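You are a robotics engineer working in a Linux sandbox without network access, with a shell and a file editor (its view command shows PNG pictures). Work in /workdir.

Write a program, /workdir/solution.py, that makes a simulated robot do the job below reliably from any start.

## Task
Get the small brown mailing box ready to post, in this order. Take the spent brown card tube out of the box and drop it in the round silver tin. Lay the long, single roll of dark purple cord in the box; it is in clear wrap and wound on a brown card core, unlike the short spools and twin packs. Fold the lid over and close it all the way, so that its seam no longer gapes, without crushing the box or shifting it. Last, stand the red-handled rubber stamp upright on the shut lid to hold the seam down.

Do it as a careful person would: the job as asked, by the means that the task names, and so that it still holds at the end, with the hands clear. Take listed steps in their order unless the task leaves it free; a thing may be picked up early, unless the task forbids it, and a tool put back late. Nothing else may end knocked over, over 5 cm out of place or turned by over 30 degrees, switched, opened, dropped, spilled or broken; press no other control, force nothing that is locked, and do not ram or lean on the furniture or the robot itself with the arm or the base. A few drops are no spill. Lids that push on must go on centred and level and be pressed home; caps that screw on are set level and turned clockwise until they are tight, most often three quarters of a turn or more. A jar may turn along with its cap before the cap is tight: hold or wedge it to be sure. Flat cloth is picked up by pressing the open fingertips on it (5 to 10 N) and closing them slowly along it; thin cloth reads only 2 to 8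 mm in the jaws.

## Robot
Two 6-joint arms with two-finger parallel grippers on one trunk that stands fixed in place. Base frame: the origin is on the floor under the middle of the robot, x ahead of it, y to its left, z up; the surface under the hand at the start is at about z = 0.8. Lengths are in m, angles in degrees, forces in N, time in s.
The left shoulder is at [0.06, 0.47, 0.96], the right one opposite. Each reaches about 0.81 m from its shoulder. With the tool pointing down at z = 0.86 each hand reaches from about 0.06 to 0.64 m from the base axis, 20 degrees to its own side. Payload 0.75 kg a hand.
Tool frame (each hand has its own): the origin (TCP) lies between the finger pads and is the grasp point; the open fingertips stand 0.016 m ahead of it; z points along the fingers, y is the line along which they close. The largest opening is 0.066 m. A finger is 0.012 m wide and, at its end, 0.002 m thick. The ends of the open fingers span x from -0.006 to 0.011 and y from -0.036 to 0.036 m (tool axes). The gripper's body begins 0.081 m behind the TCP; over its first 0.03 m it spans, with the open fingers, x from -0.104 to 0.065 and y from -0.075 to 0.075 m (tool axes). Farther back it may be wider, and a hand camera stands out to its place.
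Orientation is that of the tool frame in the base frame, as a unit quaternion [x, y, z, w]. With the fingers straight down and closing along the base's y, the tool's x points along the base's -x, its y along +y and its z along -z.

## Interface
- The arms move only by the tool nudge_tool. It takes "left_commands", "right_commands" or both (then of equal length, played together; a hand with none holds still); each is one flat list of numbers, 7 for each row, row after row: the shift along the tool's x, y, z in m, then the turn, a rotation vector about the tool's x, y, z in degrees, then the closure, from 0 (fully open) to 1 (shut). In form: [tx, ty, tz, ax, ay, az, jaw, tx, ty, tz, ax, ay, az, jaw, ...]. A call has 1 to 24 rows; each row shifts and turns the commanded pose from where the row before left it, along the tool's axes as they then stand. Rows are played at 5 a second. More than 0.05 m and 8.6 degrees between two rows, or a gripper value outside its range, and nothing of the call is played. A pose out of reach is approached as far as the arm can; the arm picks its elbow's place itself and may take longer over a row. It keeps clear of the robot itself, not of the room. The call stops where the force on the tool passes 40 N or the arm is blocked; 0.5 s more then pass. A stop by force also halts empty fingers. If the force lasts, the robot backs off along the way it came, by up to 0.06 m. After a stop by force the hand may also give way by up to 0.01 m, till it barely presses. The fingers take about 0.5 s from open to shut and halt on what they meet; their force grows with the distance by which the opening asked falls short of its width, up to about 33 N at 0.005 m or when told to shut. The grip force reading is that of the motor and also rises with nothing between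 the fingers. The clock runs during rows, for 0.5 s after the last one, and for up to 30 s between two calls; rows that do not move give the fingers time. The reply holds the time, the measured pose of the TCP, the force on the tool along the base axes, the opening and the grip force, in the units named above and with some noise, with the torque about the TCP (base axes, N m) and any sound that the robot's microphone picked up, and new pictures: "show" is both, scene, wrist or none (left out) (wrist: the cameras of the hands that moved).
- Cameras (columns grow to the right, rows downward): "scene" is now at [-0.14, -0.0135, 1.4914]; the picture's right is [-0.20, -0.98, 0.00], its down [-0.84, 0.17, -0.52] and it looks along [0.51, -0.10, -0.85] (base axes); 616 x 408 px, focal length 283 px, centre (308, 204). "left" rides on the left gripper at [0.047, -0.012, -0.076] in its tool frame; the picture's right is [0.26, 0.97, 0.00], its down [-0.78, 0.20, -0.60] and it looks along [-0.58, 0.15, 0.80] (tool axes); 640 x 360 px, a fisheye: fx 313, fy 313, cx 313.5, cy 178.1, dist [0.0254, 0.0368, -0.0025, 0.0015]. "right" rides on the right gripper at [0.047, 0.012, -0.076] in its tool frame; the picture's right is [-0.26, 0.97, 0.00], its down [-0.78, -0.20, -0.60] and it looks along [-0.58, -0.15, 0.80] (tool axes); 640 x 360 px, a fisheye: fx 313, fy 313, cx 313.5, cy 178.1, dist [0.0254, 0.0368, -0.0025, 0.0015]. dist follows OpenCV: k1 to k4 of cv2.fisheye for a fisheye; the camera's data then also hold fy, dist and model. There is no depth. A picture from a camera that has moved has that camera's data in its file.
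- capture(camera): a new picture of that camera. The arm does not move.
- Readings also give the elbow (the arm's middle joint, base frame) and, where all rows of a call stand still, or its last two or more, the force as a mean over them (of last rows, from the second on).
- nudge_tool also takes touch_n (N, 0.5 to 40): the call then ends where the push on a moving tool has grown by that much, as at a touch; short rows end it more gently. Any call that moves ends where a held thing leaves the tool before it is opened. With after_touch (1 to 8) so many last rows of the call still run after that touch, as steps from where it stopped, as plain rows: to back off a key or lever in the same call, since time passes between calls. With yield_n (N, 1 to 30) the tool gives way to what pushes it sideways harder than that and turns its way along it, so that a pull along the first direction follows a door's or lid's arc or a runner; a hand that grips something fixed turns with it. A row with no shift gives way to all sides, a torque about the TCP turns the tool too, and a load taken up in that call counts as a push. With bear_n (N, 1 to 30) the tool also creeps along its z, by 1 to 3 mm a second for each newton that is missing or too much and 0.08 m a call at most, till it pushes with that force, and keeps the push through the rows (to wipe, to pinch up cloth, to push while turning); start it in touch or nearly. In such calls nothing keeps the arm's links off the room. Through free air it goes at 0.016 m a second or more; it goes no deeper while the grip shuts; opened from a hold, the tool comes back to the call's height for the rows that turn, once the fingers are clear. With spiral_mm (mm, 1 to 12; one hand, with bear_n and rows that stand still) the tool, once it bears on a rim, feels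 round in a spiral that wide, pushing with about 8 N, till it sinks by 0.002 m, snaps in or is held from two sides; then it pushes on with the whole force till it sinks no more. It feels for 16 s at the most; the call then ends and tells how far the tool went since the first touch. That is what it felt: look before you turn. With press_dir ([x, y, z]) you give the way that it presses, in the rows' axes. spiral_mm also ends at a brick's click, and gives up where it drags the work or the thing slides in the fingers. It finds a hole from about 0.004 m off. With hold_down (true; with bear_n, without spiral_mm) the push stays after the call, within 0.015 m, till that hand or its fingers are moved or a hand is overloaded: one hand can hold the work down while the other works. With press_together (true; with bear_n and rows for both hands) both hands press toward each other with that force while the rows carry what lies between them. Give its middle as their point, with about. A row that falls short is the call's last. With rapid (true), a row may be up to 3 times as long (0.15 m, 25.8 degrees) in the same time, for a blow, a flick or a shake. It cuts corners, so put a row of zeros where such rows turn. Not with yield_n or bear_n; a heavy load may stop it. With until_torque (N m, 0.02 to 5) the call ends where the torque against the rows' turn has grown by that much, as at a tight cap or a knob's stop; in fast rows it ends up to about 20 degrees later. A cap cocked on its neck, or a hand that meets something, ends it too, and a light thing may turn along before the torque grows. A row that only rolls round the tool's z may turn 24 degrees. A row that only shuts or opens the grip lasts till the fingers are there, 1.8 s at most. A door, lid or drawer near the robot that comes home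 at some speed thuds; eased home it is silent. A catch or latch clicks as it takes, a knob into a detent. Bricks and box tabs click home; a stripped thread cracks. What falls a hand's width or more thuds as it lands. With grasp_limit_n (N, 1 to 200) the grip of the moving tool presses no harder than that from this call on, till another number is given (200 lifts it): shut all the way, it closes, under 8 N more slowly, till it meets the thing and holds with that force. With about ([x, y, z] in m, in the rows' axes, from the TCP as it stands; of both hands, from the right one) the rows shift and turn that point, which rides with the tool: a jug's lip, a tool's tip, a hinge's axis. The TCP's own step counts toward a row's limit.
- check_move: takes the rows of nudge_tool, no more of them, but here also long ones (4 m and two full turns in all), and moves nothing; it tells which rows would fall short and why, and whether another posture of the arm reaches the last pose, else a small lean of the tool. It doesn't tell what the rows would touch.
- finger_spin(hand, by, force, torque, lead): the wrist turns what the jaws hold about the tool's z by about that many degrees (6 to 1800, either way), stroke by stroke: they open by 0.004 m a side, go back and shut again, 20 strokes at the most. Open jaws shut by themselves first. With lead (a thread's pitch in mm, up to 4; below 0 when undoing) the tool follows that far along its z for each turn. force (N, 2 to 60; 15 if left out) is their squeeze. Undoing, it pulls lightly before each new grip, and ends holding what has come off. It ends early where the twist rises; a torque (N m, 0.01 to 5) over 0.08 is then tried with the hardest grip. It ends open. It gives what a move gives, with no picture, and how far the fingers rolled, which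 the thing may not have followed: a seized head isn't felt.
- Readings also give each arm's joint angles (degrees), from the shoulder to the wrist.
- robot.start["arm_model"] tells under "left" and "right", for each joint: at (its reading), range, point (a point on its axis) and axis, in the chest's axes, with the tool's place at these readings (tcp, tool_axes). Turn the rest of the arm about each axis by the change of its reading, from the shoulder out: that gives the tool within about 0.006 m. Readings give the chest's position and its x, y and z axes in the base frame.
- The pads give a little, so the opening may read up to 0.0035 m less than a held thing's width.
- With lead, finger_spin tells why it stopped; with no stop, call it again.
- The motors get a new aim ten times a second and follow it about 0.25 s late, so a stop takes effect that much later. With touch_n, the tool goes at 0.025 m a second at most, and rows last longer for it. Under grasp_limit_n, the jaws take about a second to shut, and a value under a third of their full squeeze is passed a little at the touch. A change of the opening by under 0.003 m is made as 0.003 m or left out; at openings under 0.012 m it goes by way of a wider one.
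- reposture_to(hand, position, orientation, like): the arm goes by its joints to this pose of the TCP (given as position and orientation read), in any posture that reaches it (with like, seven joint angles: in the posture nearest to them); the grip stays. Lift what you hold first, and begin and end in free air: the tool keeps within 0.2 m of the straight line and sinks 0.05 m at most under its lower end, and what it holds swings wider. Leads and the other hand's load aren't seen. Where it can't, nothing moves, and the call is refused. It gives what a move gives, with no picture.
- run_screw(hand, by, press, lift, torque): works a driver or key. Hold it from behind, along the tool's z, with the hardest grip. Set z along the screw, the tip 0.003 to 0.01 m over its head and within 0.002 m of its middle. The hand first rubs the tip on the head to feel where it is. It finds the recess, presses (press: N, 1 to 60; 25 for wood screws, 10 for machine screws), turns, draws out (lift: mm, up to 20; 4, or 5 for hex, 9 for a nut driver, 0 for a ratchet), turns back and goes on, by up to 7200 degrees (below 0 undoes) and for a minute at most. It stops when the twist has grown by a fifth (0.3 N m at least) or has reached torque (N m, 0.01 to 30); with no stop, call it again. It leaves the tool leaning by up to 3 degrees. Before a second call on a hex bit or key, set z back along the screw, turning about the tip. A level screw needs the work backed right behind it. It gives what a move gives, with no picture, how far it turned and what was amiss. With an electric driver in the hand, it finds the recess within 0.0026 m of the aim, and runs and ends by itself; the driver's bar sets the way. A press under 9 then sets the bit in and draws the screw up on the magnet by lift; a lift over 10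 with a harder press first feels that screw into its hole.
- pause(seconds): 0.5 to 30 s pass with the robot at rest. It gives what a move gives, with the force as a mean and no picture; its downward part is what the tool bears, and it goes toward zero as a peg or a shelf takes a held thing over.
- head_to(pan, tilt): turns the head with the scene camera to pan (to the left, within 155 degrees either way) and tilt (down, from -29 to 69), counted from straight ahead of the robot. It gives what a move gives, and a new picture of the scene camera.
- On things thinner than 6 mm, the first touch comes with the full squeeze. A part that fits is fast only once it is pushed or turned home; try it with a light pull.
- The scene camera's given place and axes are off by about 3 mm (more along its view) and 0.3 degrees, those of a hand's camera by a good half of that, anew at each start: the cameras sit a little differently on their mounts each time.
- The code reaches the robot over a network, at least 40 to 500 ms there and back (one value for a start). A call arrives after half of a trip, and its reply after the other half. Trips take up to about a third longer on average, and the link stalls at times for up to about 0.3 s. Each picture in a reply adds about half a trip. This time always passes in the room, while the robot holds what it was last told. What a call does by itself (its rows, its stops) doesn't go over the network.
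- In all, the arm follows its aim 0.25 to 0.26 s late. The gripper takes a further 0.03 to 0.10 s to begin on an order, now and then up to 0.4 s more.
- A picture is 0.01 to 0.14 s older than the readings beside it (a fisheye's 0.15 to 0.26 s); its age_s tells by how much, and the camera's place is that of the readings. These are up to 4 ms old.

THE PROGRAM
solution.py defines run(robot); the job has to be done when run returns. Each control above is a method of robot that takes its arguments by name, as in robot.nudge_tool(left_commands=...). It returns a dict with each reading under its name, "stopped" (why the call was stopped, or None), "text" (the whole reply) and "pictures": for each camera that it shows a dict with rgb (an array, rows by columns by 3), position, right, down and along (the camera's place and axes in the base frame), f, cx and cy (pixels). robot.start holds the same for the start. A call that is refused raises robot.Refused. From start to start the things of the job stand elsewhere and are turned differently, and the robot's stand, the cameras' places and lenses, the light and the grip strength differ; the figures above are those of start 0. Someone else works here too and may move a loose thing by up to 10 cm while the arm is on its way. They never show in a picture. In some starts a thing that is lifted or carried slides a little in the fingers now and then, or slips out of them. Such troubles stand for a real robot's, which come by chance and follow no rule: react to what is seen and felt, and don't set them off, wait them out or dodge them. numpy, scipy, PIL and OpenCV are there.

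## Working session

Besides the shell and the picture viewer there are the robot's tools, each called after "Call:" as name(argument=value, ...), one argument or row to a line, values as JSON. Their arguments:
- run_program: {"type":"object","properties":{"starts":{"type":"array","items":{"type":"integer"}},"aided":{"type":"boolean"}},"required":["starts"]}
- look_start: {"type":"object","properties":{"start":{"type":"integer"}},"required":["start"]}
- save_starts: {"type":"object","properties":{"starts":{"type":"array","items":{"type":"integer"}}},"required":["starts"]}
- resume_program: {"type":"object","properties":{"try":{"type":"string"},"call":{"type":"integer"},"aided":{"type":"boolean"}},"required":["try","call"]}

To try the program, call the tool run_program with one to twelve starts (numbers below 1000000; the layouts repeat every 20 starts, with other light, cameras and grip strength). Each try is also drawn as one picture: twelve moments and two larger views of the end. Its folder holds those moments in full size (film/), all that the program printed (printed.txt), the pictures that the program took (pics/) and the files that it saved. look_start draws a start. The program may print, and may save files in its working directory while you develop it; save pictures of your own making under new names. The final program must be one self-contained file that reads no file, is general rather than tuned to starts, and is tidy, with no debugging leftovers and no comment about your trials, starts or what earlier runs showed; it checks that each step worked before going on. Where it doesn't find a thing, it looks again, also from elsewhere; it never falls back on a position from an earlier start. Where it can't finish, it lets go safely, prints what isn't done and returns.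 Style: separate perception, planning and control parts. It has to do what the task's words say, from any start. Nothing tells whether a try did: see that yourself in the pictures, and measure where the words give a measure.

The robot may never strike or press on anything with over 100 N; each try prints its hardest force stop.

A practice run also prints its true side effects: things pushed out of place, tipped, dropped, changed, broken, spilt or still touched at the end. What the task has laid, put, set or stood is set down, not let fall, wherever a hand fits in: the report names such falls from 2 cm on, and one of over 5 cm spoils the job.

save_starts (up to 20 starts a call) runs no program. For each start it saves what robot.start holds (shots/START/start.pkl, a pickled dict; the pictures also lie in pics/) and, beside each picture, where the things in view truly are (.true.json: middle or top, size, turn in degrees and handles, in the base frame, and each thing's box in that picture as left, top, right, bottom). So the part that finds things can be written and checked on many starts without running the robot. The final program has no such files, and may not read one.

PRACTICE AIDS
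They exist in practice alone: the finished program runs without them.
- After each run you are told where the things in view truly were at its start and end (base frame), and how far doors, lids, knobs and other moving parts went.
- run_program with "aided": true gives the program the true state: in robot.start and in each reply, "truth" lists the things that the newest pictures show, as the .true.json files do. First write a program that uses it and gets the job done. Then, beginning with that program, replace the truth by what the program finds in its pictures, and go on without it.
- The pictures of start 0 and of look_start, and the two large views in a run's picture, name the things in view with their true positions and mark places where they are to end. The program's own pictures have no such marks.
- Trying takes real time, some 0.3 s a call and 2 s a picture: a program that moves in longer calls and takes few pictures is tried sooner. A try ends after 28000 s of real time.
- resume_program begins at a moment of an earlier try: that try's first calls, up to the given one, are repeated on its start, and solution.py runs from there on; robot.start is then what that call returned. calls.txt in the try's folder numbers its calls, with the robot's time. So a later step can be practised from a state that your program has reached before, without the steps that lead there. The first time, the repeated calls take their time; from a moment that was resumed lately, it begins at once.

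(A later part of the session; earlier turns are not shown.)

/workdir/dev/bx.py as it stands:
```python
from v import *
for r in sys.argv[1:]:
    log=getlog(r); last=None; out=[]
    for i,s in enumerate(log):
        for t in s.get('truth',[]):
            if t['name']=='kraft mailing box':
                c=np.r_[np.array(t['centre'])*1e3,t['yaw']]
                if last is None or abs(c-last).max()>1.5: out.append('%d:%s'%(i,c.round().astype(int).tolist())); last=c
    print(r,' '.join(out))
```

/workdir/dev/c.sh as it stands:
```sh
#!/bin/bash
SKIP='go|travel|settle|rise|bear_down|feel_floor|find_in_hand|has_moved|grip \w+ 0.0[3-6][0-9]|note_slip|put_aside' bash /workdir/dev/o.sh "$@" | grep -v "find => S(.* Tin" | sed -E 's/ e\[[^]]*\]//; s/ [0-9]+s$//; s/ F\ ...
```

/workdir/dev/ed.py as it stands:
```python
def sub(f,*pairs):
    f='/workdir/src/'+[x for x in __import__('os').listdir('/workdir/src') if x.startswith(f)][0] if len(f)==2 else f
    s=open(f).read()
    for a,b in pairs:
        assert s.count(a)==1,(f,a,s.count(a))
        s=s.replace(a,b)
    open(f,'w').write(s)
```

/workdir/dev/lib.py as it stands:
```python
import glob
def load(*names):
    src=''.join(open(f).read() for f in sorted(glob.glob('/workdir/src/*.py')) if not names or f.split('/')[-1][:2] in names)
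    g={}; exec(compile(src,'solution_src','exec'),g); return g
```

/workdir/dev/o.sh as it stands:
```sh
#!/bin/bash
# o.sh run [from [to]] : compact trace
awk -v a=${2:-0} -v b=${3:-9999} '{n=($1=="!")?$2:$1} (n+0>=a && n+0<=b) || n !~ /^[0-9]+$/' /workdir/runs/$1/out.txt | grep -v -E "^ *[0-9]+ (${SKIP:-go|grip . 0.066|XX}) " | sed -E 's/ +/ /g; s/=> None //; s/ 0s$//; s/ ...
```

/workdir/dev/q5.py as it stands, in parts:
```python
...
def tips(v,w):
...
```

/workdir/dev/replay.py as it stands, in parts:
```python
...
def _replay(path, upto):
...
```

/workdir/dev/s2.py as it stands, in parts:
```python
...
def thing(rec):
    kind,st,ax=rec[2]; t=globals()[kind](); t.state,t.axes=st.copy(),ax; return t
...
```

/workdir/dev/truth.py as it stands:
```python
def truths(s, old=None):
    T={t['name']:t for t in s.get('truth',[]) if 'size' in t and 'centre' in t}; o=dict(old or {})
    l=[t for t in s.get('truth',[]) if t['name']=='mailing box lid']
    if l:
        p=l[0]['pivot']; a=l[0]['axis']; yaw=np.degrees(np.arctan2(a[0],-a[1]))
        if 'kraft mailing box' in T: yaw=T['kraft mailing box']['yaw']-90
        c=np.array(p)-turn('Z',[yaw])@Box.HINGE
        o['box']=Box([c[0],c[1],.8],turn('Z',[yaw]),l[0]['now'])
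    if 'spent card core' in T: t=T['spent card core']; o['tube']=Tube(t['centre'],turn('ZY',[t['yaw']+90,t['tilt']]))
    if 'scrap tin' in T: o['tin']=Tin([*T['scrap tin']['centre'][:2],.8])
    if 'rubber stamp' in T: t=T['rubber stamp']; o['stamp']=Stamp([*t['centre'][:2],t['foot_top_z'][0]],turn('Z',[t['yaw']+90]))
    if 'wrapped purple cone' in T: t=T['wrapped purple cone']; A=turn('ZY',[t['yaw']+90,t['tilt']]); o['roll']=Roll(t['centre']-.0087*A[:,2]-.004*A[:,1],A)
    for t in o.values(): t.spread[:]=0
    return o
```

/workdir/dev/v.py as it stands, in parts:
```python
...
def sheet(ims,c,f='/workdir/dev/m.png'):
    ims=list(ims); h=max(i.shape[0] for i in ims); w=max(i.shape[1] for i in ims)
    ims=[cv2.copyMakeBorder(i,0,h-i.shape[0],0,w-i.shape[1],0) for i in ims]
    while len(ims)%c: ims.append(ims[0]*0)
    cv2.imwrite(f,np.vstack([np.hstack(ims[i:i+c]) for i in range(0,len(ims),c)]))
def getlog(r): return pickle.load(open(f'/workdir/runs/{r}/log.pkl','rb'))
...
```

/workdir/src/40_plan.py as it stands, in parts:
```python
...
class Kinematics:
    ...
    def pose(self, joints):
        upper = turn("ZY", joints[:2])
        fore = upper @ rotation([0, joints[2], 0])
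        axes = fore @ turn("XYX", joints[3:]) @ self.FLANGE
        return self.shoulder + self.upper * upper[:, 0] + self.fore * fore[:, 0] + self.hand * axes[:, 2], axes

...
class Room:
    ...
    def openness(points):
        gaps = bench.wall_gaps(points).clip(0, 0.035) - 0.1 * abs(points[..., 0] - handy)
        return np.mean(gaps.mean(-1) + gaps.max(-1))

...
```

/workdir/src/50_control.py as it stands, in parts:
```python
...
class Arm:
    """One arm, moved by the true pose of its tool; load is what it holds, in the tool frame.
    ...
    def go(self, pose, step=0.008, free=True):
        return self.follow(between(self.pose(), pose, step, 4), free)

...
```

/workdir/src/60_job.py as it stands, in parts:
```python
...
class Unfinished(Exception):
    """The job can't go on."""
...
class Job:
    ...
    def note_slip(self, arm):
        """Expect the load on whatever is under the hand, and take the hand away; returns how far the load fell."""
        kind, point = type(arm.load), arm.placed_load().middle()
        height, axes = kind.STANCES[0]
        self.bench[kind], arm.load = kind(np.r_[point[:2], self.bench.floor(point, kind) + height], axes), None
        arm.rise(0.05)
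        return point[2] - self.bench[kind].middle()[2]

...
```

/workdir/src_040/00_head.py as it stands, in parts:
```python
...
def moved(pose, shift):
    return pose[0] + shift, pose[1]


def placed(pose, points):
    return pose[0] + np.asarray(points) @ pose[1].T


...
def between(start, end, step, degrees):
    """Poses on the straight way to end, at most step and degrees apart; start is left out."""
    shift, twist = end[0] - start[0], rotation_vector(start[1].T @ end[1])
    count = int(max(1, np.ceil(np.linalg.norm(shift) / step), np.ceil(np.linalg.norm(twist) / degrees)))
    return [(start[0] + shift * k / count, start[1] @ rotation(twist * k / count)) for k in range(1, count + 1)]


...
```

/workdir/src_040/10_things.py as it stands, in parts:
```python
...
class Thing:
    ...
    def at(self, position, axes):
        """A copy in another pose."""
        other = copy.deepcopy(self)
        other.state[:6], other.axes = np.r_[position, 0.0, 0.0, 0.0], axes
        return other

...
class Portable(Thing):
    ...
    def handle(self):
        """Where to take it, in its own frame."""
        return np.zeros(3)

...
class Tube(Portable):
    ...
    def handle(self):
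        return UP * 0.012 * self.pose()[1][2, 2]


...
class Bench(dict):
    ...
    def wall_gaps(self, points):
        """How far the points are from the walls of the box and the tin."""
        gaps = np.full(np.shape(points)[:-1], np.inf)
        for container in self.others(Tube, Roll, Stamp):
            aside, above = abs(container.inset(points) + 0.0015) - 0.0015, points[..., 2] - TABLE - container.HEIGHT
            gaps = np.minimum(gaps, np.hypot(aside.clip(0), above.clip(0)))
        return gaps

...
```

```bash
cd /workdir/dev; cp -r ../src ../src_046; cat ed.py; python3 - <<'EOF'
from ed import sub
sub('10',
('''        """Where to take it, in its own frame."""
        return np.zeros(3)
''','''        """Where to take it, in its own frame."""
        return np.zeros(3)

    def centre(self):
        """The point that then comes to lie midway between the fingers."""
        return self.handle()
'''),
('''    def handle(self):
        return self.flat * self.FIN / 2
''','''    def handle(self):
        return self.flat * self.FIN / 6      # one finger is to meet the fin first, and to raise it off the bench

    def centre(self):
        return self.flat * self.FIN / 2
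'''))
sub('40',
('''    handle = placed((position, axes), thing.handle()) * [1, 0, 1]
''','''    centre = placed((position, axes), thing.centre()) * [1, 0, 1]
'''),
('''    return thing.at(handle - axes @ thing.handle(), axes)
''','''    return thing.at(centre - axes @ thing.centre(), axes)
'''),
('''        if bench.wall_gaps(stages).min() > tightest:
            gain = openness(stages) - openness(balls)
            pushes.append((gain * max(leeway + 0.005, 0.0001), tips[last], way * (leeway + 0.028)))
''','''        shift = way * (leeway + 0.028)
        passage = bench.wall_gaps(np.linspace(tips[last], tips[last] + shift, 12))
        if bench.wall_gaps(stages).min() > tightest and passage.min() > min(passage[0], 0.012) - 0.0005:
            gain = openness(stages) - openness(balls)
            pushes.append((gain * max(leeway + 0.005, 0.0001), tips[last], shift))
'''))
sub('60',('self.note_slip(arm) > 0.02 and','self.note_slip(arm) > 0.035 and'))
EOF
cd ..; bash dev/c.sh 045_start222 30 70 | cut -c1-220; cat dev/replay.py; cat /tmp/rp_tail.py
```

```text
def sub(f,*pairs):
    f='/workdir/src/'+[x for x in __import__('os').listdir('/workdir/src') if x.startswith(f)][0] if len(f)==2 else f
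    s=open(f).read()
    for a,b in pairs:
        assert s.count(a)==1,(f,a,s.count(a))
        s=s.replace(a,b)
    open(f,'w').write(s)
 33 find => S(.85 Box[.392 -.001] yaw .6 lid 111.9)
 33 align => S(.98 Box[.3922 -.001] yaw .4 lid 110.5) d[4 0 2]
 35 find => S(.70 Roll?[.4356 .1677 .8149] z[1 .02 -0])
 35 read_label Roll?[.4356 .1677 .8149] z[1 .02 -0] => Roll^[.4356 .1677 .8149] z[-1 -.02 0]
 35 plan_move => T(10.5 L ([.434 .174 .82] <1,18,0>) -> ([.391 .012 .828] <-87,18,-8>) Box)
 37 align => S(.10 Roll^[.4359 .1679 .8149] z[-1 -.02 0]) d[-4 -5 -0]
 37 pick L 0 => False
 38 find => S(.95 Box[.3918 -.0017] yaw .2 lid 111.9)
 41 find => S(.60 Roll^[.4116 .0924 .8149] z[1 0 0])
 41 read_label Roll^[.4116 .0924 .8149] z[1 0 0] => Roll?[.4116 .0924 .8149] z[-1 -0 -0]
 41 plan_move => T(inf None None -> None Box)
 41 plan_nudge => (L ([.464 .066 .837] <-90,18,-8>) [-.042 .024 0])
 42 grip L 0 at [.4183 .1664 .9151] w.000
 44 align => S(.87 Roll?[.4115 .0921 .8149] z[-1 -.01 -0]) d[5 9 -4]
 49 nudge Roll => True
 50 find => S(.79 Box[.3748 .0001] yaw 10.7 lid 111.4)
 54 align => S(.84 Box[.3749 -.0003] yaw 10.6 lid 109.8) d[-1 2 2]
 54 find => S(.57 Roll?[.3773 .0944 .8152] z[1 -.01 0])
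 54 read_label Roll?[.3773 .0944 .8152] z[1 -.01 0] => Roll?[.3773 .0944 .8152] z[-1 .01 -0]
 54 plan_move => T(26.8 L ([.347 .109 .822] <0,2,-8>) -> ([.37 .03 .83] <-79,2,-8>) Box)
 57 align => S(.65 Roll?[.3774 .0944 .8152] z[-1 0 -0]) d[0 -3 2]
 61 grip L 0 28.000 at [.3466 .1104 .82] w.031
 62 pick L 0 => True
 66 lower L ([.349 .154 .822] <0,2,-7>) => True
 68 put L <0,2,-7> => True
The box is ready to post.


# practice only: feed the logged replies of an earlier try up to a call, then go on live (use with resume_program)
def _replay(path, upto):
    import pickle
    old = pickle.load(open(path, 'rb'))
    class Fed:
        def __init__(self, robot):
            self._r, self._n, self.start, self.Refused = robot, 0, old[0], robot.Refused
            globals()['FED'] = self
        def __getattr__(self, name):
            def g(**kw):
                if self._n < upto:
                    if name == 'pause' and old[self._n + 1]['call'][0] != name: return old[self._n]
                    self._n += 1
                    assert old[self._n]['call'][0] == name, (self._n, name)
                    return old[self._n]
                return getattr(self._r, name)(**kw)
            return g
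    return Fed
_run_rec = run
def run(robot):
    _run_rec(_replay('/workdir/runs/040_start198/log.pkl', 41)(robot))
```

```bash
cd /workdir; cat > /tmp/rp_tail.py <<'EOF'
_run_rec = run
def run(robot):
    _run_rec(_replay('/workdir/runs/045_start222/log.pkl', 41)(robot))
EOF
cat src/*.py dev/trace.py dev/replay.py dev/rec.py /tmp/rp_tail.py > solution.py; python3 -m py_compile solution.py; sed -n 38,44p runs/045_start222/calls.txt | cut -c1-150; cat dev/rec.py
```

```text
38 111.7 s head_to
39 113.6 s head_to
40 115.8 s nudge_tool
41 116.8 s nudge_tool
42 125.3 s nudge_tool
43 129.4 s nudge_tool
44 130.4 s nudge_tool


class _Recorder:
    def __init__(self, robot):
        self._r = robot; self.start = robot.start; self.Refused = robot.Refused; self.log = []
        self._add('start', {}, robot.start)
    def _add(self, name, kw, s):
        d = {k: v for k, v in s.items() if k not in ('pictures',)}
        d['pictures'] = {c: dict(p) for c, p in s.get('pictures', {}).items()}
        d['call'] = (name, kw); self.log.append(d)
    def __getattr__(self, name):
        f = getattr(self._r, name)
        def g(**kw):
            assert len(self.log) < 330, 'too many calls'
            s = f(**kw); self._add(name, kw, s); return s
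        return g
_run = run
def run(robot):
    import pickle, traceback
    np.set_printoptions(suppress=True, linewidth=200)
    r = _Recorder(robot); globals()['REC'] = r
    import io, contextlib
    buf = io.StringIO(); tb = None
    with contextlib.redirect_stdout(buf):
        try: _run(r)
        except Exception: tb = traceback.format_exc()
    open('out.txt', 'w').write(buf.getvalue() + (tb or ''))
    print('\n'.join(l[:200] for l in buf.getvalue().splitlines() if not l.startswith(('left', 'right', ' ', '#')))[-900:])
    if tb: print(tb[-500:])
    pickle.dump(r.log, open('log.pkl', 'wb'))
```

Call:
resume_program(
  try="045_start222",
  call=41,
)

```text
start 222: the program ran to its end; ended at 654 s after 215 calls; force stops 0; side effects: none; picture: runs/047_start222/film.png
truly, at the start (base frame, m): spent card core middle [0.39, 0.0, 0.825], turned -90.0 degrees; scrap tin top [0.303, -0.207, 0.804], turned -32.0 degrees; wrapped purple cone middle [0.444, 0.176, 0.815], turned -90.0 degrees; mailing box top [0.39, 0.0, 0.804], turned 90.0 degrees; mailing box lid middle [0.318, 0.0, 0.901], turned to 110.0 degrees (shut 0.0, open 115.0); rubber stamp middle [0.41, -0.277, 0.839], turned -136.0 degrees; mailing box top top [0.314, 0.0, 0.905], turned 90.0 degrees; scrap tin middle [0.303, -0.207, 0.825], turned -32.0 degrees; kraft mailing box middle [0.39, 0.0, 0.821], turned 90.0 degrees; bench scale tare button middle [0.544, -0.255, 0.819], slid to -0.0 (shut 0.0, open 0.002); whale-fall blue cord spool middle [0.603, 0.089, 0.922], turned -90.0 degrees; jade blue cord spool middle [0.603, 0.059, 0.922], turned -90.0 degrees; prussian blue cord spool middle [0.603, 0.118, 0.922], turned -90.0 degrees; iceland blue cord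 spool middle [0.603, 0.148, 0.922], turned -90.0 degrees; kraft sample tray middle [0.62, 0.08, 0.944], turned -90.0 degrees; moonlight blue cord spool middle [0.632, 0.088, 0.956], turned -90.0 degrees
truly, at the end (base frame, m): spent card core middle [0.299, -0.212, 0.825], turned -165.0 degrees; scrap tin top [0.303, -0.207, 0.804], turned -32.0 degrees; mailing box top [0.393, -0.031, 0.804], turned 88.0 degrees; mailing box lid middle [0.402, -0.031, 0.842], turned to -0.0 degrees (shut 0.0, open 115.0); rubber stamp middle [0.408, -0.032, 0.883], turned -122.0 degrees; mailing box top top [0.408, -0.031, 0.844], turned 88.0 degrees; sponge middle [0.32, -0.6, 0.816]; scrap tin middle [0.303, -0.207, 0.825], turned -32.0 degrees; spray bottle trigger middle [0.388, -0.807, 1.025], turned to -0.0 degrees (shut 0.0, open 20.0); empty bobbin middle [0.535, 0.545, 0.822], turned 110.0 degrees; empty bobbin middle [0.525, 0.59, 0.822], turned 70.0 degrees; wrapped ivory spool middle [0.554, 0.444, 0.814], turned 46.0 degrees; wrapped coral spool middle [0.538, 0.336, 0.814], turned 72.0 degrees; wrapped lilac spool middle [0.527, 0.292, 0.814], turned 174.0 degrees; red cord sample sachet middle [0.55, -0.565, 0.801], turned -86.0 degrees; blue cord cone middle [0.605, 0.5, 0.862], turned -90.0 degrees
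truly, parts that move: mailing box lid turns from 0 (shut) to 115 (open) degrees: 110 at the start, -0 to 111.5 on the way, -0 at the end; bench scale tare button slides from 0 (shut) to 2 (open) mm: -0 at the start, -0 to -0 on the way, -0 at the end; spray bottle trigger turns from 0 (shut) to 20 (open) degrees: -0 at the start, -0 to -0 on the way, -0 at the end
! 172 stopped in row 2 (left hand): the held thing left the tool; the commanded pose is now the measured one []
! 198 stopped in row 4 (left hand): the held thing left the tool; the commanded pose is now the measured one []
The box is ready to post.
```

```bash
cd /workdir; bash dev/c.sh 047_start222 41 200 | cut -c1-200; cd dev; python3 bx.py 047_start222
```

```text
 41 find => S(.60 Roll^[.4116 .0924 .8149] z[1 0 0])
 41 read_label Roll^[.4116 .0924 .8149] z[1 0 0] => Roll?[.4116 .0924 .8149] z[-1 -0 -0]
 41 plan_move => T(inf None None -> None Box)
 41 plan_nudge => (L ([.417 .079 .836] <-90,34,0>) [-.01 .037 0])
 42 grip L 0 at [.4186 .1661 .9134] w.000
 44 align => S(.74 Roll?[.411 .0926 .8149] z[-1 -.01 -0]) d[12 2 -1]
 50 nudge Roll => True
 51 find => S(.84 Box[.3919 -.0157] yaw .3 lid 112.1)
 55 find => S(.75 Roll?[.3973 .0713 .8379] z[-.84 .08 .54])
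 55 read_label Roll?[.3973 .0713 .8379] z[-.84 .08 .54] => Roll?[.3973 .0713 .8379] z[.84 -.08 -.54]
 55 plan_move => T(21.6 L ([.374 .075 .863] <-6,-14,-8>) -> ([.391 .017 .829] <-87,19,-8>) Box)
 58 align => S(.76 Roll?[.3972 .0712 .8379] z[.84 -.08 -.54]) d[-0 2 -2]
 61 grip L 0 28.000 at [.374 .0751 .8608] w.000
 63 pick L 0 => False
 64 find => S(.91 Box[.392 -.0159] yaw .2 lid 111.7)
 68 align => S(.58 Box[.392 -.0157] yaw -.2 lid 110.5) d[-0 -0 2]
 68 find => S(.40 Roll?[.3941 .0849 .8195] z[-.95 .27 .13])
 70 find => S(.79 Roll?[.3922 .0725 .8152] z[1 -.05 -0])
 72 align => S(.50 Box[.392 -.0156] yaw -.2 lid 110.5) d[-0 -0 1]
 72 find => S(.59 Roll?[.3934 .0745 .8201] z[.98 .02 -.18])
 72 read_label Roll?[.3934 .0745 .8201] z[.98 .02 -.18] => Roll?[.3934 .0745 .8201] z[-.98 -.02 .18]
 72 plan_move => T(28.1 L ([.393 .089 .825] <1,2,-16>) -> ([.4 .134 .831] <1,2,0>) None)
 75 align => S(.58 Roll?[.3935 .0744 .8201] z[-.98 -.03 .18]) d[-1 1 -1]
 79 grip L 0 28.000 at [.3979 .0843 .8229] w.031
 80 pick L 1 => True
 85 lower L ([.404 .141 .825] <4,12,-18>) => True
 87 put L <3,3,-18> => True
 92 tip_over L
 93 find => S(.83 Box[.3923 -.0248] yaw -.4 lid 111.6)
 96 find => S(.59 Roll?[.4062 .1314 .8151] z[.99 .17 0])
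 96 read_label Roll?[.4062 .1314 .8151] z[.99 .17 0] => Roll?[.4062 .1314 .8151] z[-.99 -.17 -0]
 96 plan_move => T(16.6 L ([.404 .131 .82] <10,26,0>) -> ([.393 -.023 .828] <-87,26,-8>) Box)
 98 align => S(.93 Roll?[.4059 .1317 .8151] z[-.99 -.1 -0]) d[5 1 3]
 102 grip L 0 28.000 at [.4078 .1293 .818] w.030
 103 pick L 0 => True
 109 lower L ([.401 .127 .82] <11,27,1>) => True
 111 put L <6,27,1> => True
 116 tip_over L
 117 find => S(.91 Box[.3922 -.0247] yaw -.3 lid 111.6)
 120 find => S(.89 Roll?[.4047 .0984 .8149] z[.96 .27 -0])
 120 read_label Roll?[.4047 .0984 .8149] z[.96 .27 -0] => Roll?[.4047 .0984 .8149] z[-.96 -.27 0]
 120 plan_move => T(17.0 L ([.408 .099 .823] <-164,26,0>) -> ([.384 -.021 .83] <-83,25,-17>) Box)
 123 align => S(.76 Roll?[.4042 .0983 .8149] z[-.97 -.26 0]) d[7 3 2]
 128 grip L 0 28.000 at [.4133 .0945 .8172] w.030
 129 pick L 0 => True
 133 lower L ([.407 .132 .82] <-169,24,2>) => True
 135 put L <-167,25,2> => True
 140 tip_over L
 141 find => S(.91 Box[.3922 -.0247] yaw -.3 lid 111.6)
 144 find => S(.95 Roll?[.4082 .1326 .815] z[.96 .28 -0])
 144 read_label Roll?[.4082 .1326 .815] z[.96 .28 -0] => Roll?[.4082 .1326 .815] z[-.96 -.28 0]
 144 plan_move => T(16.1 L ([.404 .132 .823] <16,26,0>) -> ([.384 -.021 .83] <-83,25,-17>) Box)
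 146 align => S(.79 Roll?[.4084 .1327 .815] z[-.97 -.26 0]) d[-1 -1 3]
 151 grip L 0 28.000 at [.4108 .127 .82] w.030
 152 pick L 0 => True
 156 lower L ([.421 .127 .82] <12,27,-1>) => True
 158 put L <15,27,-1> => True
 162 tip_over L
 163 find => S(.90 Box[.3922 -.025] yaw -.3 lid 112.0)
 166 find => S(.90 Roll?[.4253 .1165 .8149] z[.98 .2 -0])
 166 read_label Roll?[.4253 .1165 .8149] z[.98 .2 -0] => Roll?[.4253 .1165 .8149] z[-.98 -.2 0]
 166 plan_move => T(16.0 L ([.421 .116 .823] <12,26,0>) -> ([.384 -.021 .83] <-83,25,-17>) Box)
 168 align => S(.79 Roll?[.4255 .1167 .8149] z[-.98 -.18 0]) d[-1 -2 3]
! 172 stopped in row 2 (L hand): the held thing L the tool
 172 grip L 0 28.000 at [.4262 .1121 .8201] w.030
 173 pick L 0 => True
 177 lower L ([.42 .115 .82] <12,27,0>) => True
 179 put L <10,27,0> => True
 186 tip_over L
 187 find => S(.91 Box[.3923 -.0247] yaw -.3 lid 111.7)
 190 find => S(.87 Roll?[.4204 .1043 .8148] z[.98 .17 -0])
 190 read_label Roll?[.4204 .1043 .8148] z[.98 .17 -0] => Roll?[.4204 .1043 .8148] z[-.98 -.17 0]
 190 plan_move => T(18.7 L ([.417 .104 .823] <-170,-22,0>) -> ([.393 -.021 .829] <93,-22,8>) Box)
 192 align => S(.80 Roll?[.4206 .1045 .8148] z[-.99 -.16 0]) d[-2 -4 3]
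 197 grip L 0 28.000 at [.4213 .0991 .8171] w.040
! 198 stopped in row 4 (L hand): the held thing L the tool
 199 pick L 0 => True
The box is ready to post.
047_start222 
```

```bash
cd /workdir/dev; cat mm.py; cat v.py | head -60; python3 - <<'EOF'
from v import *
log=getlog('047_start222')
print([ (i,list(l['pictures'])) for i,l in enumerate(log) if l['pictures']][:60])
EOF
```

```text
import sys,cv2,numpy as np,glob
d=sys.argv[1]; ims=[]
for n in sys.argv[2:]:
    p=glob.glob(f'/workdir/runs/{d}/pics/{int(n):03d}_*.png')[0]
    im=cv2.resize(cv2.imread(p),(640,360)); cv2.putText(im,p[-14:],(3,14),0,0.5,(0,255,255),1); ims.append(im)
if len(ims)%2: ims.append(ims[0]*0)
cv2.imwrite('/workdir/dev/m.png',np.vstack([np.hstack(ims[i:i+2]) for i in range(0,len(ims),2)]))
import sys,pickle,time; sys.path.insert(0,'/workdir/dev')
from lib import load; globals().update(load()); exec(open('/workdir/dev/truth.py').read())
np.set_printoptions(suppress=True,linewidth=200)
def reading(s,h): return np.array(s[h+'_position']),Rotation.from_quat(s[h+'_orientation']).as_matrix()
def hview(log,s,h,offsets=np.zeros(6)):
    v=HandView(s['pictures'][h],Kinematics(log[0],h),reading(s,h),np.array(offsets,float),s[h+'_width']); v.rgb=s['pictures'][h]['rgb']; return v
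def draw(v,things,z=1.5,pts=(),text=''):
    im=cv2.resize(v.rgb[...,::-1],None,fx=z,fy=z,interpolation=cv2.INTER_CUBIC)
    dot=lambda q,c,r=3: cv2.circle(im,tuple(np.round(((q.clip(-999,9999)+.5)*z-.5)*4).astype(int)),r,c,-1,cv2.LINE_AA,2)
    for t in things:
        o=Outline(v,t,2 if v.fisheye is None else 4); sh=v.sees(o.pixels)
        for q,s_ in zip(o.pixels,sh): dot(q,(0,255,0) if s_ else (0,0,255))
    for p in pts: dot(v.project(np.array(p)),(0,255,255),10)
    cv2.putText(im,text,(4,16),0,.55,(0,255,255),2)
    return im
def sheet(ims,c,f='/workdir/dev/m.png'):
    ims=list(ims); h=max(i.shape[0] for i in ims); w=max(i.shape[1] for i in ims)
    ims=[cv2.copyMakeBorder(i,0,h-i.shape[0],0,w-i.shape[1],0) for i in ims]
    while len(ims)%c: ims.append(ims[0]*0)
    cv2.imwrite(f,np.vstack([np.hstack(ims[i:i+c]) for i in range(0,len(ims),c)]))
def getlog(r): return pickle.load(open(f'/workdir/runs/{r}/log.pkl','rb'))
def calib(v,things,reach=36):
    best=None
    for roll in range(-8,9,4):
        v.error=np.r_[0.,0,0,0,0,roll]; v.spread=np.array([1.5,1.5,2,2,2,2.])
        sc=slide_onto(v,things[0],reach,priors_of(v,things[:1]))
        if best is None or sc>best[0]: best=(sc,v.error.copy())
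    v.error=best[1]; pr=priors_of(v,things); pr[:6]=0; v.spread=np.array([1.5,1.5,2,2,2,4.])
    refine(v,things[:1],pr[:13],(10,8,5)); return refine(v,things,pr)
def sview(s):
    v=View(s['pictures']['scene']); v.rgb=s['pictures']['scene']['rgb']; return v
def alltruth(log,upto=None):
    T={}
    for s in log[::-1]: T=truths(s,T)
    if upto is not None:
        for s in log[:upto+1]: T=truths(s,T)
    return T
SCENES=[('006_start0',3),('006_start1',3),('006_start2',3),('006_start5',3),('011_start3',4),('011_start8',4),('011_start17',4)]
KIND=dict(box=Box,tin=Tin,roll=Roll,stamp=Stamp,tube=Tube)
def benchof(T): return Bench({KIND[k]:t for k,t in T.items()})
def cal(log,c,h):
    v=hview(log,log[c],h); v.spread=np.array([1.5,1.5,2,2,2,4.]); return align(v,benchof(alltruth(log,c)),Box,.03,(-8,-4,0,4,8)).error
def seen(log,i,k=0,z=1.5,extra=()):
    s=log[i]; nm,r,(kind,st,ax),e=s['seen'][k]; t=globals()[kind](); t.state,t.axes=st,ax
    h=[c for c in s['pictures']][0]
    v=sview(s) if h=='scene' else hview(log,s,h)
    if nm=='find_in_hand': rgb=v.rgb; v=v.from_tool(); v.rgb=rgb
    else: v.error=e
    return draw(v,[t,*extra],z,text='%d %s %.2f'%(i,nm,r))
def ang(x): return '<%d,%d,%d>'%tuple(np.round(Rotation.from_matrix(x@np.diag([-1.,1,-1])).as_euler('ZYX',degrees=True)*[1,-1,1]))
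def rowsof(log,i,h):
    p=reading(log[i-1],h); out=[]
    for r in np.reshape(log[i]['call'][1][h+'_commands'],(-1,7)): p=(p[0]+p[1]@r[:3],p[1]@rotation(r[3:6])); out.append(p)
    return out
[(0, ['scene', 'right', 'left']), (3, ['scene']), (5, ['right']), (6, ['scene']), (8, ['right']), (11, ['right']), (19, ['right']), (25, ['scene']), (26, ['scene']), (29, ['right']), (32, ['left']), (33, ['scene']), (35, ['left']), (37, ['left']), (38, ['scene']), (39, ['scene']), (41, ['left']), (44, ['left']), (51, ['scene']), (52, ['scene']), (55, ['left']), (58, ['left']), (64, ['scene']), (65, ['scene']), (68, ['left']), (70, ['scene']), (72, ['left']), (75, ['left']), (83, ['left']), (93, ['scene']), (94, ['scene']), (96, ['left']), (98, ['left']), (105, ['left']), (117, ['scene']), (118, ['scene']), (120, ['left']), (123, ['left']), (131, ['left']), (141, ['scene']), (142, ['scene']), (144, ['left']), (146, ['left']), (154, ['left']), (163, ['scene']), (164, ['scene']), (166, ['left']), (168, ['left']), (175, ['left']), (187, ['scene']), (188, ['scene']), (190, ['left']), (192, ['left']), (215, ['left']), (223, ['left']), (232, ['left']), (233, ['scene']), (234, ['scene']), (237, ['right']), (240, ['right'])]
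```

```bash
cd /workdir/dev; python3 - <<'EOF'
from v import *
log=getlog('047_start222')
ims=[]
for i in (41,44,55,96,120,144,166,190):
    im=np.ascontiguousarray(log[i]['pictures']['left']['rgb'][...,::-1]); cv2.putText(im,str(i),(4,16),0,.55,(0,255,255),2); ims.append(im)
sheet(ims,2)
EOF
grep -a -n -E "^ *(4[2-9]|50|8[6-9]|9[0-2]|11[0-6]) " ../runs/047_start222/out.txt | cut -c1-200
```

```text
76:  42 grip left 0 => None at [0.4186 0.1661 0.9134] w0.000 F[-4.  3. -0.] s[-0.4  0.6 -0.8  0.5  0.5 -0.4] 0s
77:  43 travel left ([0.417 0.101 0.869] <-90,34,0>) => None 0s
78:  43 settle left ([0.417 0.101 0.869] <-90,34,0>) 0.004 => True at [0.4161 0.0992 0.8696] w0.000 F[ 16. -11.  -4.] s[-0.4  0.4 -0.5  0.6 -0.1 -0.4] 0s
79:  44 align  => S(0.74 Roll?[0.411  0.0926 0.8149] z[-1.   -0.01 -0.  ]) d[12.  2. -1.] e[ 1.3  0.1 -0.1 -1.1 -3.1 -1.6] 0s
80:  45 go left ([0.417 0.091 0.854] <-90,34,0>) 0.006 => True at [0.4177 0.0888 0.8584] w0.000 F[-10.   9.   4.] s[-0.3  0.6 -0.3  0.7 -0.  -0.6] 0s
81:  46 go left ([0.417 0.091 0.854] <-90,34,0>) 0.006 => True at [0.4174 0.0898 0.8529] w0.000 F[ 4. -3.  5.] s[-0.2  0.4 -0.2  0.8  0.1 -0.7] 0s
82:  46 settle left ([0.417 0.091 0.854] <-90,34,0>) => True at [0.4174 0.0898 0.8529] w0.000 F[ 4. -3.  5.] s[-0.2  0.4 -0.2  0.8  0.1 -0.7] 0s
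83:  47 go left ([0.417 0.079 0.844] <-90,34,0>) 0.004 => True at [0.4173 0.0765 0.8495] w0.000 F[-9.  7.  9.] s[-0.2  0.4 -0.2  0.8  0.1 -0.7] 0s
84:  48 bear_down left 0.002 2 => None at [0.4175 0.076  0.8495] w0.000 F[-8.  6.  5.] s[0. 0. 0. 0. 0. 0.] 0s
85:  49 go left ([0.408 0.113 0.849] <-90,34,0>) 0.003 => True at [0.4108 0.1126 0.8491] w0.000 F[ 15. -10.  -5.] s[0. 0. 0. 0. 0. 0.] 0s
86:  50 rise left 0.040 [-0.     0.559  0.829] => True at [0.4116 0.1359 0.8816] w0.000 F[ 5. -5. -5.] s[-0.1 -0.1  0.1 -0.2 -0.2 -0.1] 0s
87:  50 nudge Roll => True 1s
144:  86 grip left 0.050 => None at [0.4047 0.1415 0.8251] w0.050 F[-2.  1.  2.] s[0. 0. 0. 0. 0. 0.] 0s
145:  87 rise left 0.040 [0. 0. 1.] => True at [0.4048 0.1422 0.8641] w0.050 F[ -2.   2. -10.] s[-0.  -0.1 -0.  -0.1 -0.  -0.2] 0s
146:  87 put left <3,3,-18> => True 0s
147:  87 put_aside left => True 1s
148:  88 grip left 0.066 => None at [0.4055 0.1414 0.8658] w0.066 F[-0. -1. -8.] s[-0.  -0.1 -0.  -0.1 -0.  -0.2] 0s
149:  89 go left ([0.405 0.141 0.863] <5,12,-19>) 0.006 => True at [0.4062 0.1409 0.8641] w0.066 F[ 3. -3.  7.] s[ 0.   0.   0.1 -0.3 -0.1 -0.1] 0s
150:  89 settle left ([0.405 0.141 0.863] <5,12,-19>) => True at [0.4062 0.1409 0.8641] w0.066 F[ 3. -3.  7.] s[ 0.   0.   0.1 -0.3 -0.1 -0.1] 0s
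151:  91 go left ([0.406 0.221 0.864] <4,12,-19>) 0.003 => True at [0.4054 0.2212 0.8632] w0.066 F[12. -8. -3.] s[ 0.   0.   0.1 -0.3 -0.1 -0.1] 0s
152:  92 rise left 0.040 => True at [0.4054 0.222  0.9021] w0.066 F[ -2.   1. -10.] s[-0.1 -0.1  0.1 -0.3 -0.1 -0.1] 0s
153:  92 tip_over left => None 1s
184: 110 grip left 0.050 => None at [0.4032 0.128  0.8255] w0.050 F[ 1. -3.  5.] s[0. 0. 0. 0. 0. 0.] 0s
185: 111 rise left 0.040 [0. 0. 1.] => True at [0.4022 0.1283 0.8624] w0.050 F[ -1.   3. -10.] s[-0.1 -0.2 -0.   0.3  0.1 -0. ] 0s
186: 111 put left <6,27,1> => True 0s
187: 111 put_aside left => True 1s
188: 112 grip left 0.066 => None at [0.4027 0.1274 0.8657] w0.066 F[-2.  3. -7.] s[-0.1 -0.2 -0.   0.3  0.1 -0. ] 0s
189: 113 go left ([0.403 0.127 0.854] <12,27,1>) 0.006 => True at [0.4033 0.1284 0.8524] w0.066 F[ 2. -5.  6.] s[-0.1 -0.2 -0.2  0.1  0.2 -0.1] 0s
190: 113 settle left ([0.403 0.127 0.854] <12,27,1>) => True at [0.4033 0.1284 0.8524] w0.066 F[ 2. -5.  6.] s[-0.1 -0.2 -0.2  0.1  0.2 -0.1] 0s
191: 115 go left ([0.386 0.207 0.852] <12,27,1>) 0.003 => True at [0.385  0.2073 0.8526] w0.066 F[  9. -13.  -4.] s[-0.1 -0.2 -0.2  0.1  0.2 -0.1] 0s
192: 116 rise left 0.040 => True at [0.3835 0.2087 0.892 ] w0.066 F[ -1.   2. -10.] s[-0.1 -0.1 -0.5  0.2  0.3  0.2] 0s
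193: 116 tip_over left => None 1s
```

View /workdir/dev/m.png

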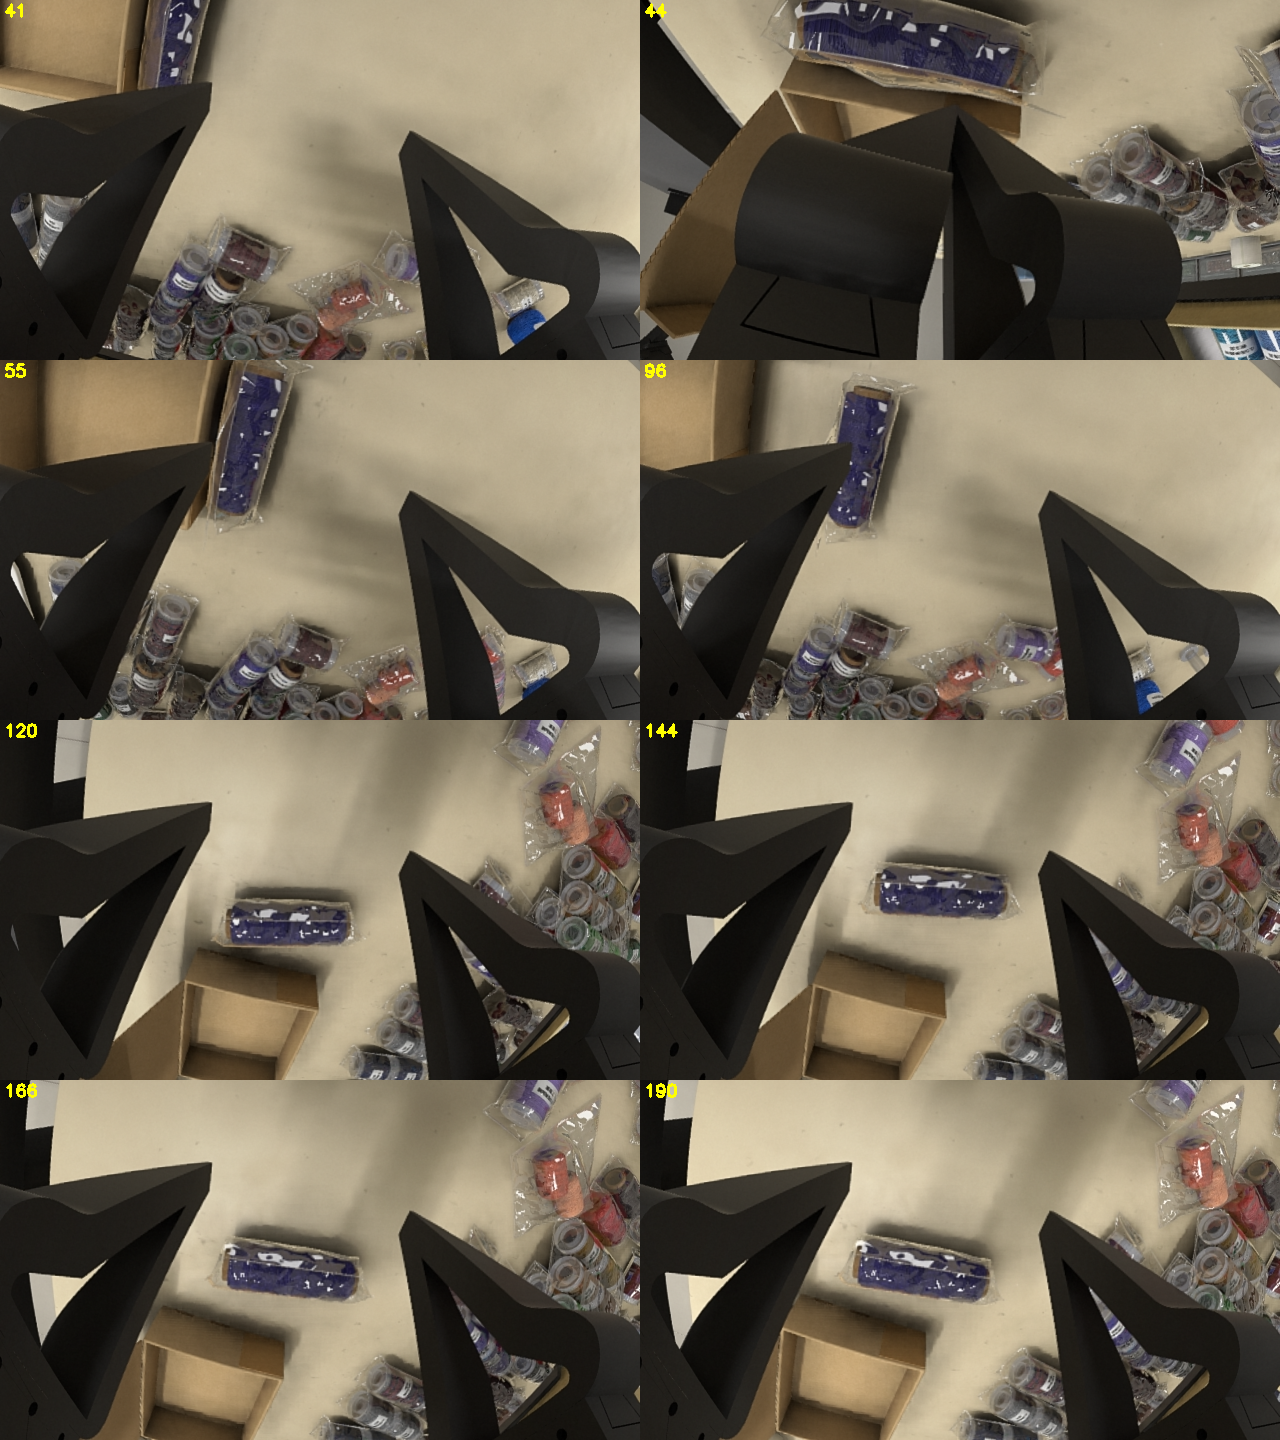

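```bash
cd /workdir; cat > solution.py <<'EOF'
def run(robot):
    import numpy as np
    def show(r):
        for x in r.get('truth', []):
            if x['name'] in ('wrapped purple cone',): print({k: v for k, v in x.items() if k not in ('box',)})
    show(robot.start)
    show(robot.capture(camera='left'))
    show(robot.capture(camera='scene'))
EOF
cd dev; python3 - <<'EOF'
from v import *
log=getlog('047_start222')
ims=[]
for i in (35,37,98,105,123,131):
    im=np.ascontiguousarray(log[i]['pictures']['left']['rgb'][...,::-1]); cv2.putText(im,str(i),(4,16),0,.55,(0,255,255),2); ims.append(im)
sheet(ims,2)
EOF
sed -n 1,5p ../runs/047_start222/calls.txt
```

```text
1 4.0 s nudge_tool
2 7.2 s nudge_tool
3 8.6 s head_to
4 26.5 s nudge_tool
5 27.5 s nudge_tool
```

Call:
resume_program(
  try="045_start222",
  call=41,
  aided=true,
)

```text
start 222: the program ran to its end; ended at 118 s after 2 calls; force stops 0; side effects: none; picture: runs/048_start222/film.png
truly, at the start (base frame, m): spent card core middle [0.39, 0.0, 0.825], turned -90.0 degrees; scrap tin top [0.303, -0.207, 0.804], turned -32.0 degrees; wrapped purple cone middle [0.444, 0.176, 0.815], turned -90.0 degrees; mailing box top [0.39, 0.0, 0.804], turned 90.0 degrees; mailing box lid middle [0.318, 0.0, 0.901], turned to 110.0 degrees (shut 0.0, open 115.0); rubber stamp middle [0.41, -0.277, 0.839], turned -136.0 degrees; mailing box top top [0.314, 0.0, 0.905], turned 90.0 degrees; scrap tin middle [0.303, -0.207, 0.825], turned -32.0 degrees; kraft mailing box middle [0.39, 0.0, 0.821], turned 90.0 degrees; bench scale tare button middle [0.544, -0.255, 0.819], slid to -0.0 (shut 0.0, open 0.002); whale-fall blue cord spool middle [0.603, 0.089, 0.922], turned -90.0 degrees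; jade blue cord spool middle [0.603, 0.059, 0.922], turned -90.0 degrees; prussian blue cord spool middle [0.603, 0.118, 0.922], turned -90.0 degrees; iceland blue cord spool middle [0.603, 0.148, 0.922], turned -90.0 degrees; kraft sample tray middle [0.62, 0.08, 0.944], turned -90.0 degrees; moonlight blue cord spool middle [0.632, 0.088, 0.956], turned -90.0 degrees
truly, at the end (base frame, m): spent card core middle [0.299, -0.212, 0.825], turned -165.0 degrees; scrap tin top [0.303, -0.207, 0.804], turned -32.0 degrees; wrapped purple cone middle [0.4, 0.084, 0.822], turned 95.0 degrees; mailing box top [0.39, -0.001, 0.804], turned 90.0 degrees; mailing box lid middle [0.318, -0.001, 0.901], turned to 110.2 degrees (shut 0.0, open 115.0); rubber stamp middle [0.41, -0.277, 0.839], turned -136.0 degrees; mailing box top top [0.314, -0.001, 0.905], turned 90.0 degrees; wrapped dusky rose spool middle [0.549, 0.158, 0.815], turned -17.0 degrees; iceland blue cord spool middle [0.603, 0.148, 0.922], turned -90.0 degrees; prussian blue cord spool middle [0.603, 0.118, 0.922], turned -90.0 degrees; wrapped lilac spool middle [0.527, 0.292, 0.814], turned 174.0 degrees; kraft mailing box middle [0.39, -0.001, 0.821], turned 90.0 degrees; whale-fall blue cord spool middle [0.603, 0.089, 0.922], turned -90.0 degrees; wrapped plum spool middle [0.596, 0.146, 0.815], turned -111.0 degrees; jade blue cord spool middle [0.603, 0.059, 0.922], turned -90.0 degrees; wrapped striped spool middle [0.557, 0.032, 0.813], turned -106.0 degrees
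truly, parts that move: mailing box lid turns from 0 (shut) to 115 (open) degrees: 110 at the start, 110 to 110.2 on the way, 110.2 at the end; bench scale tare button slides from 0 (shut) to 2 (open) mm: -0 at the start, -0 to -0 on the way, -0 at the end
{'name': 'wrapped purple cone', 'centre': [0.4, 0.084, 0.822], 'size': [0.046, 0.033, 0.108], 'yaw': 95.0, 'tilt': 91, 'foot_top_z': [0.795, 0.848]}
{'name': 'wrapped purple cone', 'centre': [0.4, 0.084, 0.822], 'size': [0.046, 0.033, 0.108], 'yaw': 95.0, 'tilt': 91, 'foot_top_z': [0.795, 0.848]}
{'name': 'wrapped purple cone', 'centre': [0.4, 0.084, 0.822], 'size': [0.046, 0.033, 0.108], 'yaw': 95.0, 'tilt': 91, 'foot_top_z': [0.795, 0.848]}
```

View /workdir/dev/m.png

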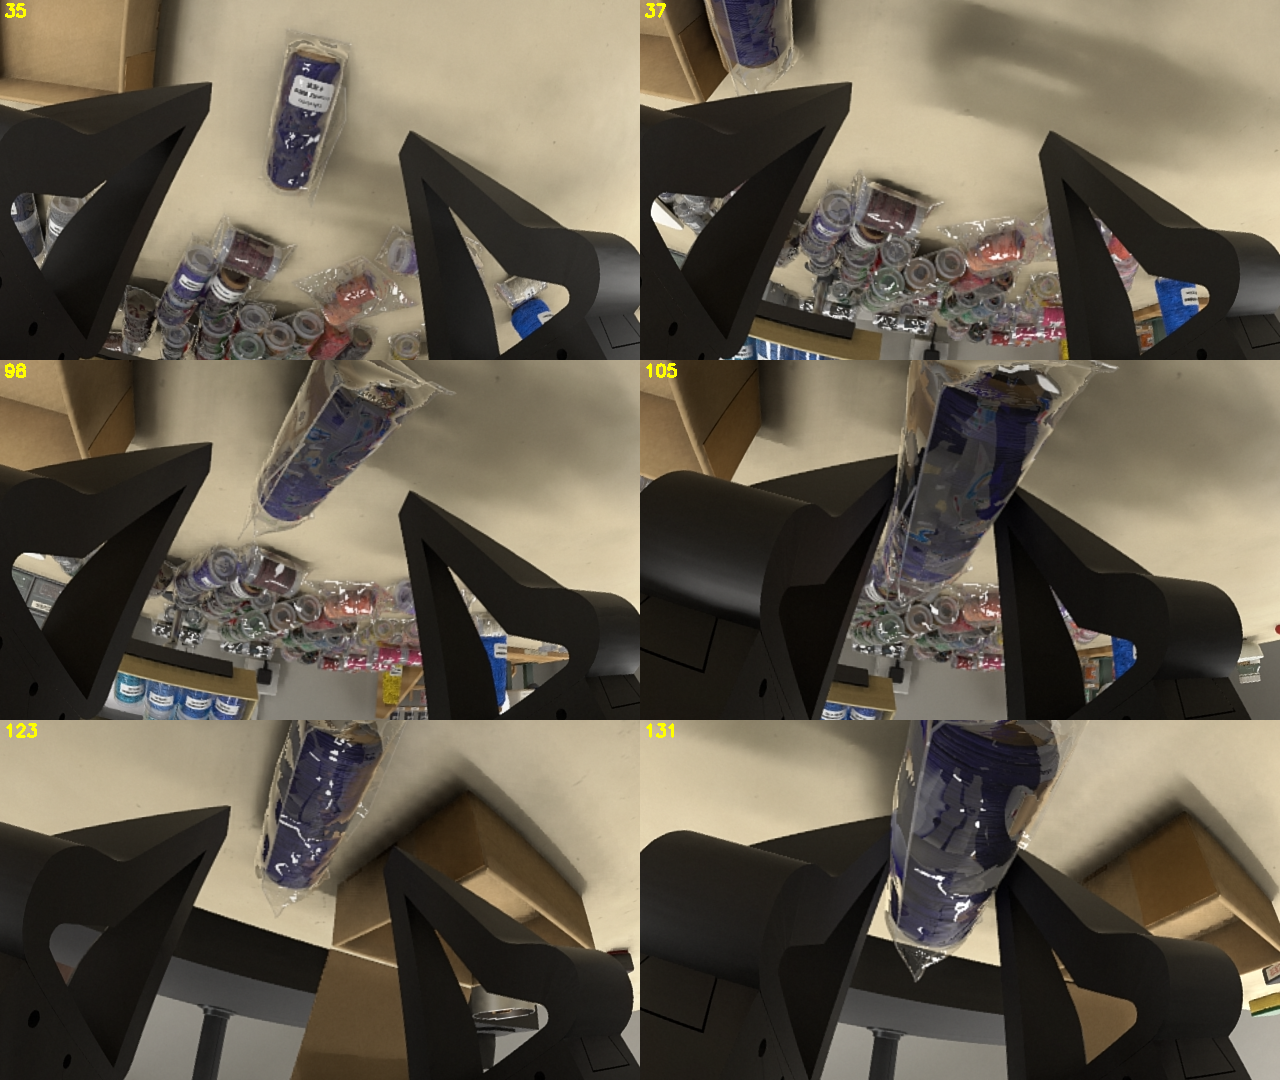

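```bash
cd /workdir; cat > /tmp/exp_a.py <<'EOF'

def _exp():
    def tr(arm, tag):
        r = REC._r.capture(camera='left') if False else arm.robot.capture(camera='scene')
        x = [x for x in r.get('truth', []) if x['name'] == 'wrapped purple cone']
        if x:
            x = x[0]; t = np.radians(x['tilt'])
            print('T', tag, x['centre'], x['yaw'], 'h', round(1e3 * (x['foot_top_z'][1] - x['foot_top_z'][0] - 0.108 * abs(np.cos(t))) / abs(np.sin(t))), arm.pose()[0].round(3))
        else: print('T', tag, None)
    def push(self, shift):
        if FED._n < 113: return self.go(moved(self.pose(), shift), 0.003, free=False)
        tr(self, 'before')
        end = moved(self.pose(), shift)
        for p in between(self.pose(), end, 0.01, 5):
            self.go(p, 0.003, free=False); tr(self, 'step')
        raise Unfinished('exp')
    Arm.push = push
    Job.withdraw = lambda self: None
_exp()
EOF
cat > /tmp/rp_tail.py <<'EOF'
_run_rec = run
def run(robot):
    _run_rec(_replay('/workdir/runs/047_start222/log.pkl', 113)(robot))
EOF
cat src/*.py dev/trace.py dev/replay.py /tmp/exp_a.py dev/rec.py /tmp/rp_tail.py > solution.py; python3 -m py_compile solution.py; sed -n 110,116p runs/047_start222/calls.txt
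```

```text
110 302.5 s nudge_tool
111 304.4 s nudge_tool
112 305.8 s nudge_tool
113 307.2 s nudge_tool
114 312.8 s nudge_tool
115 314.1 s nudge_tool
116 316.1 s nudge_tool
```

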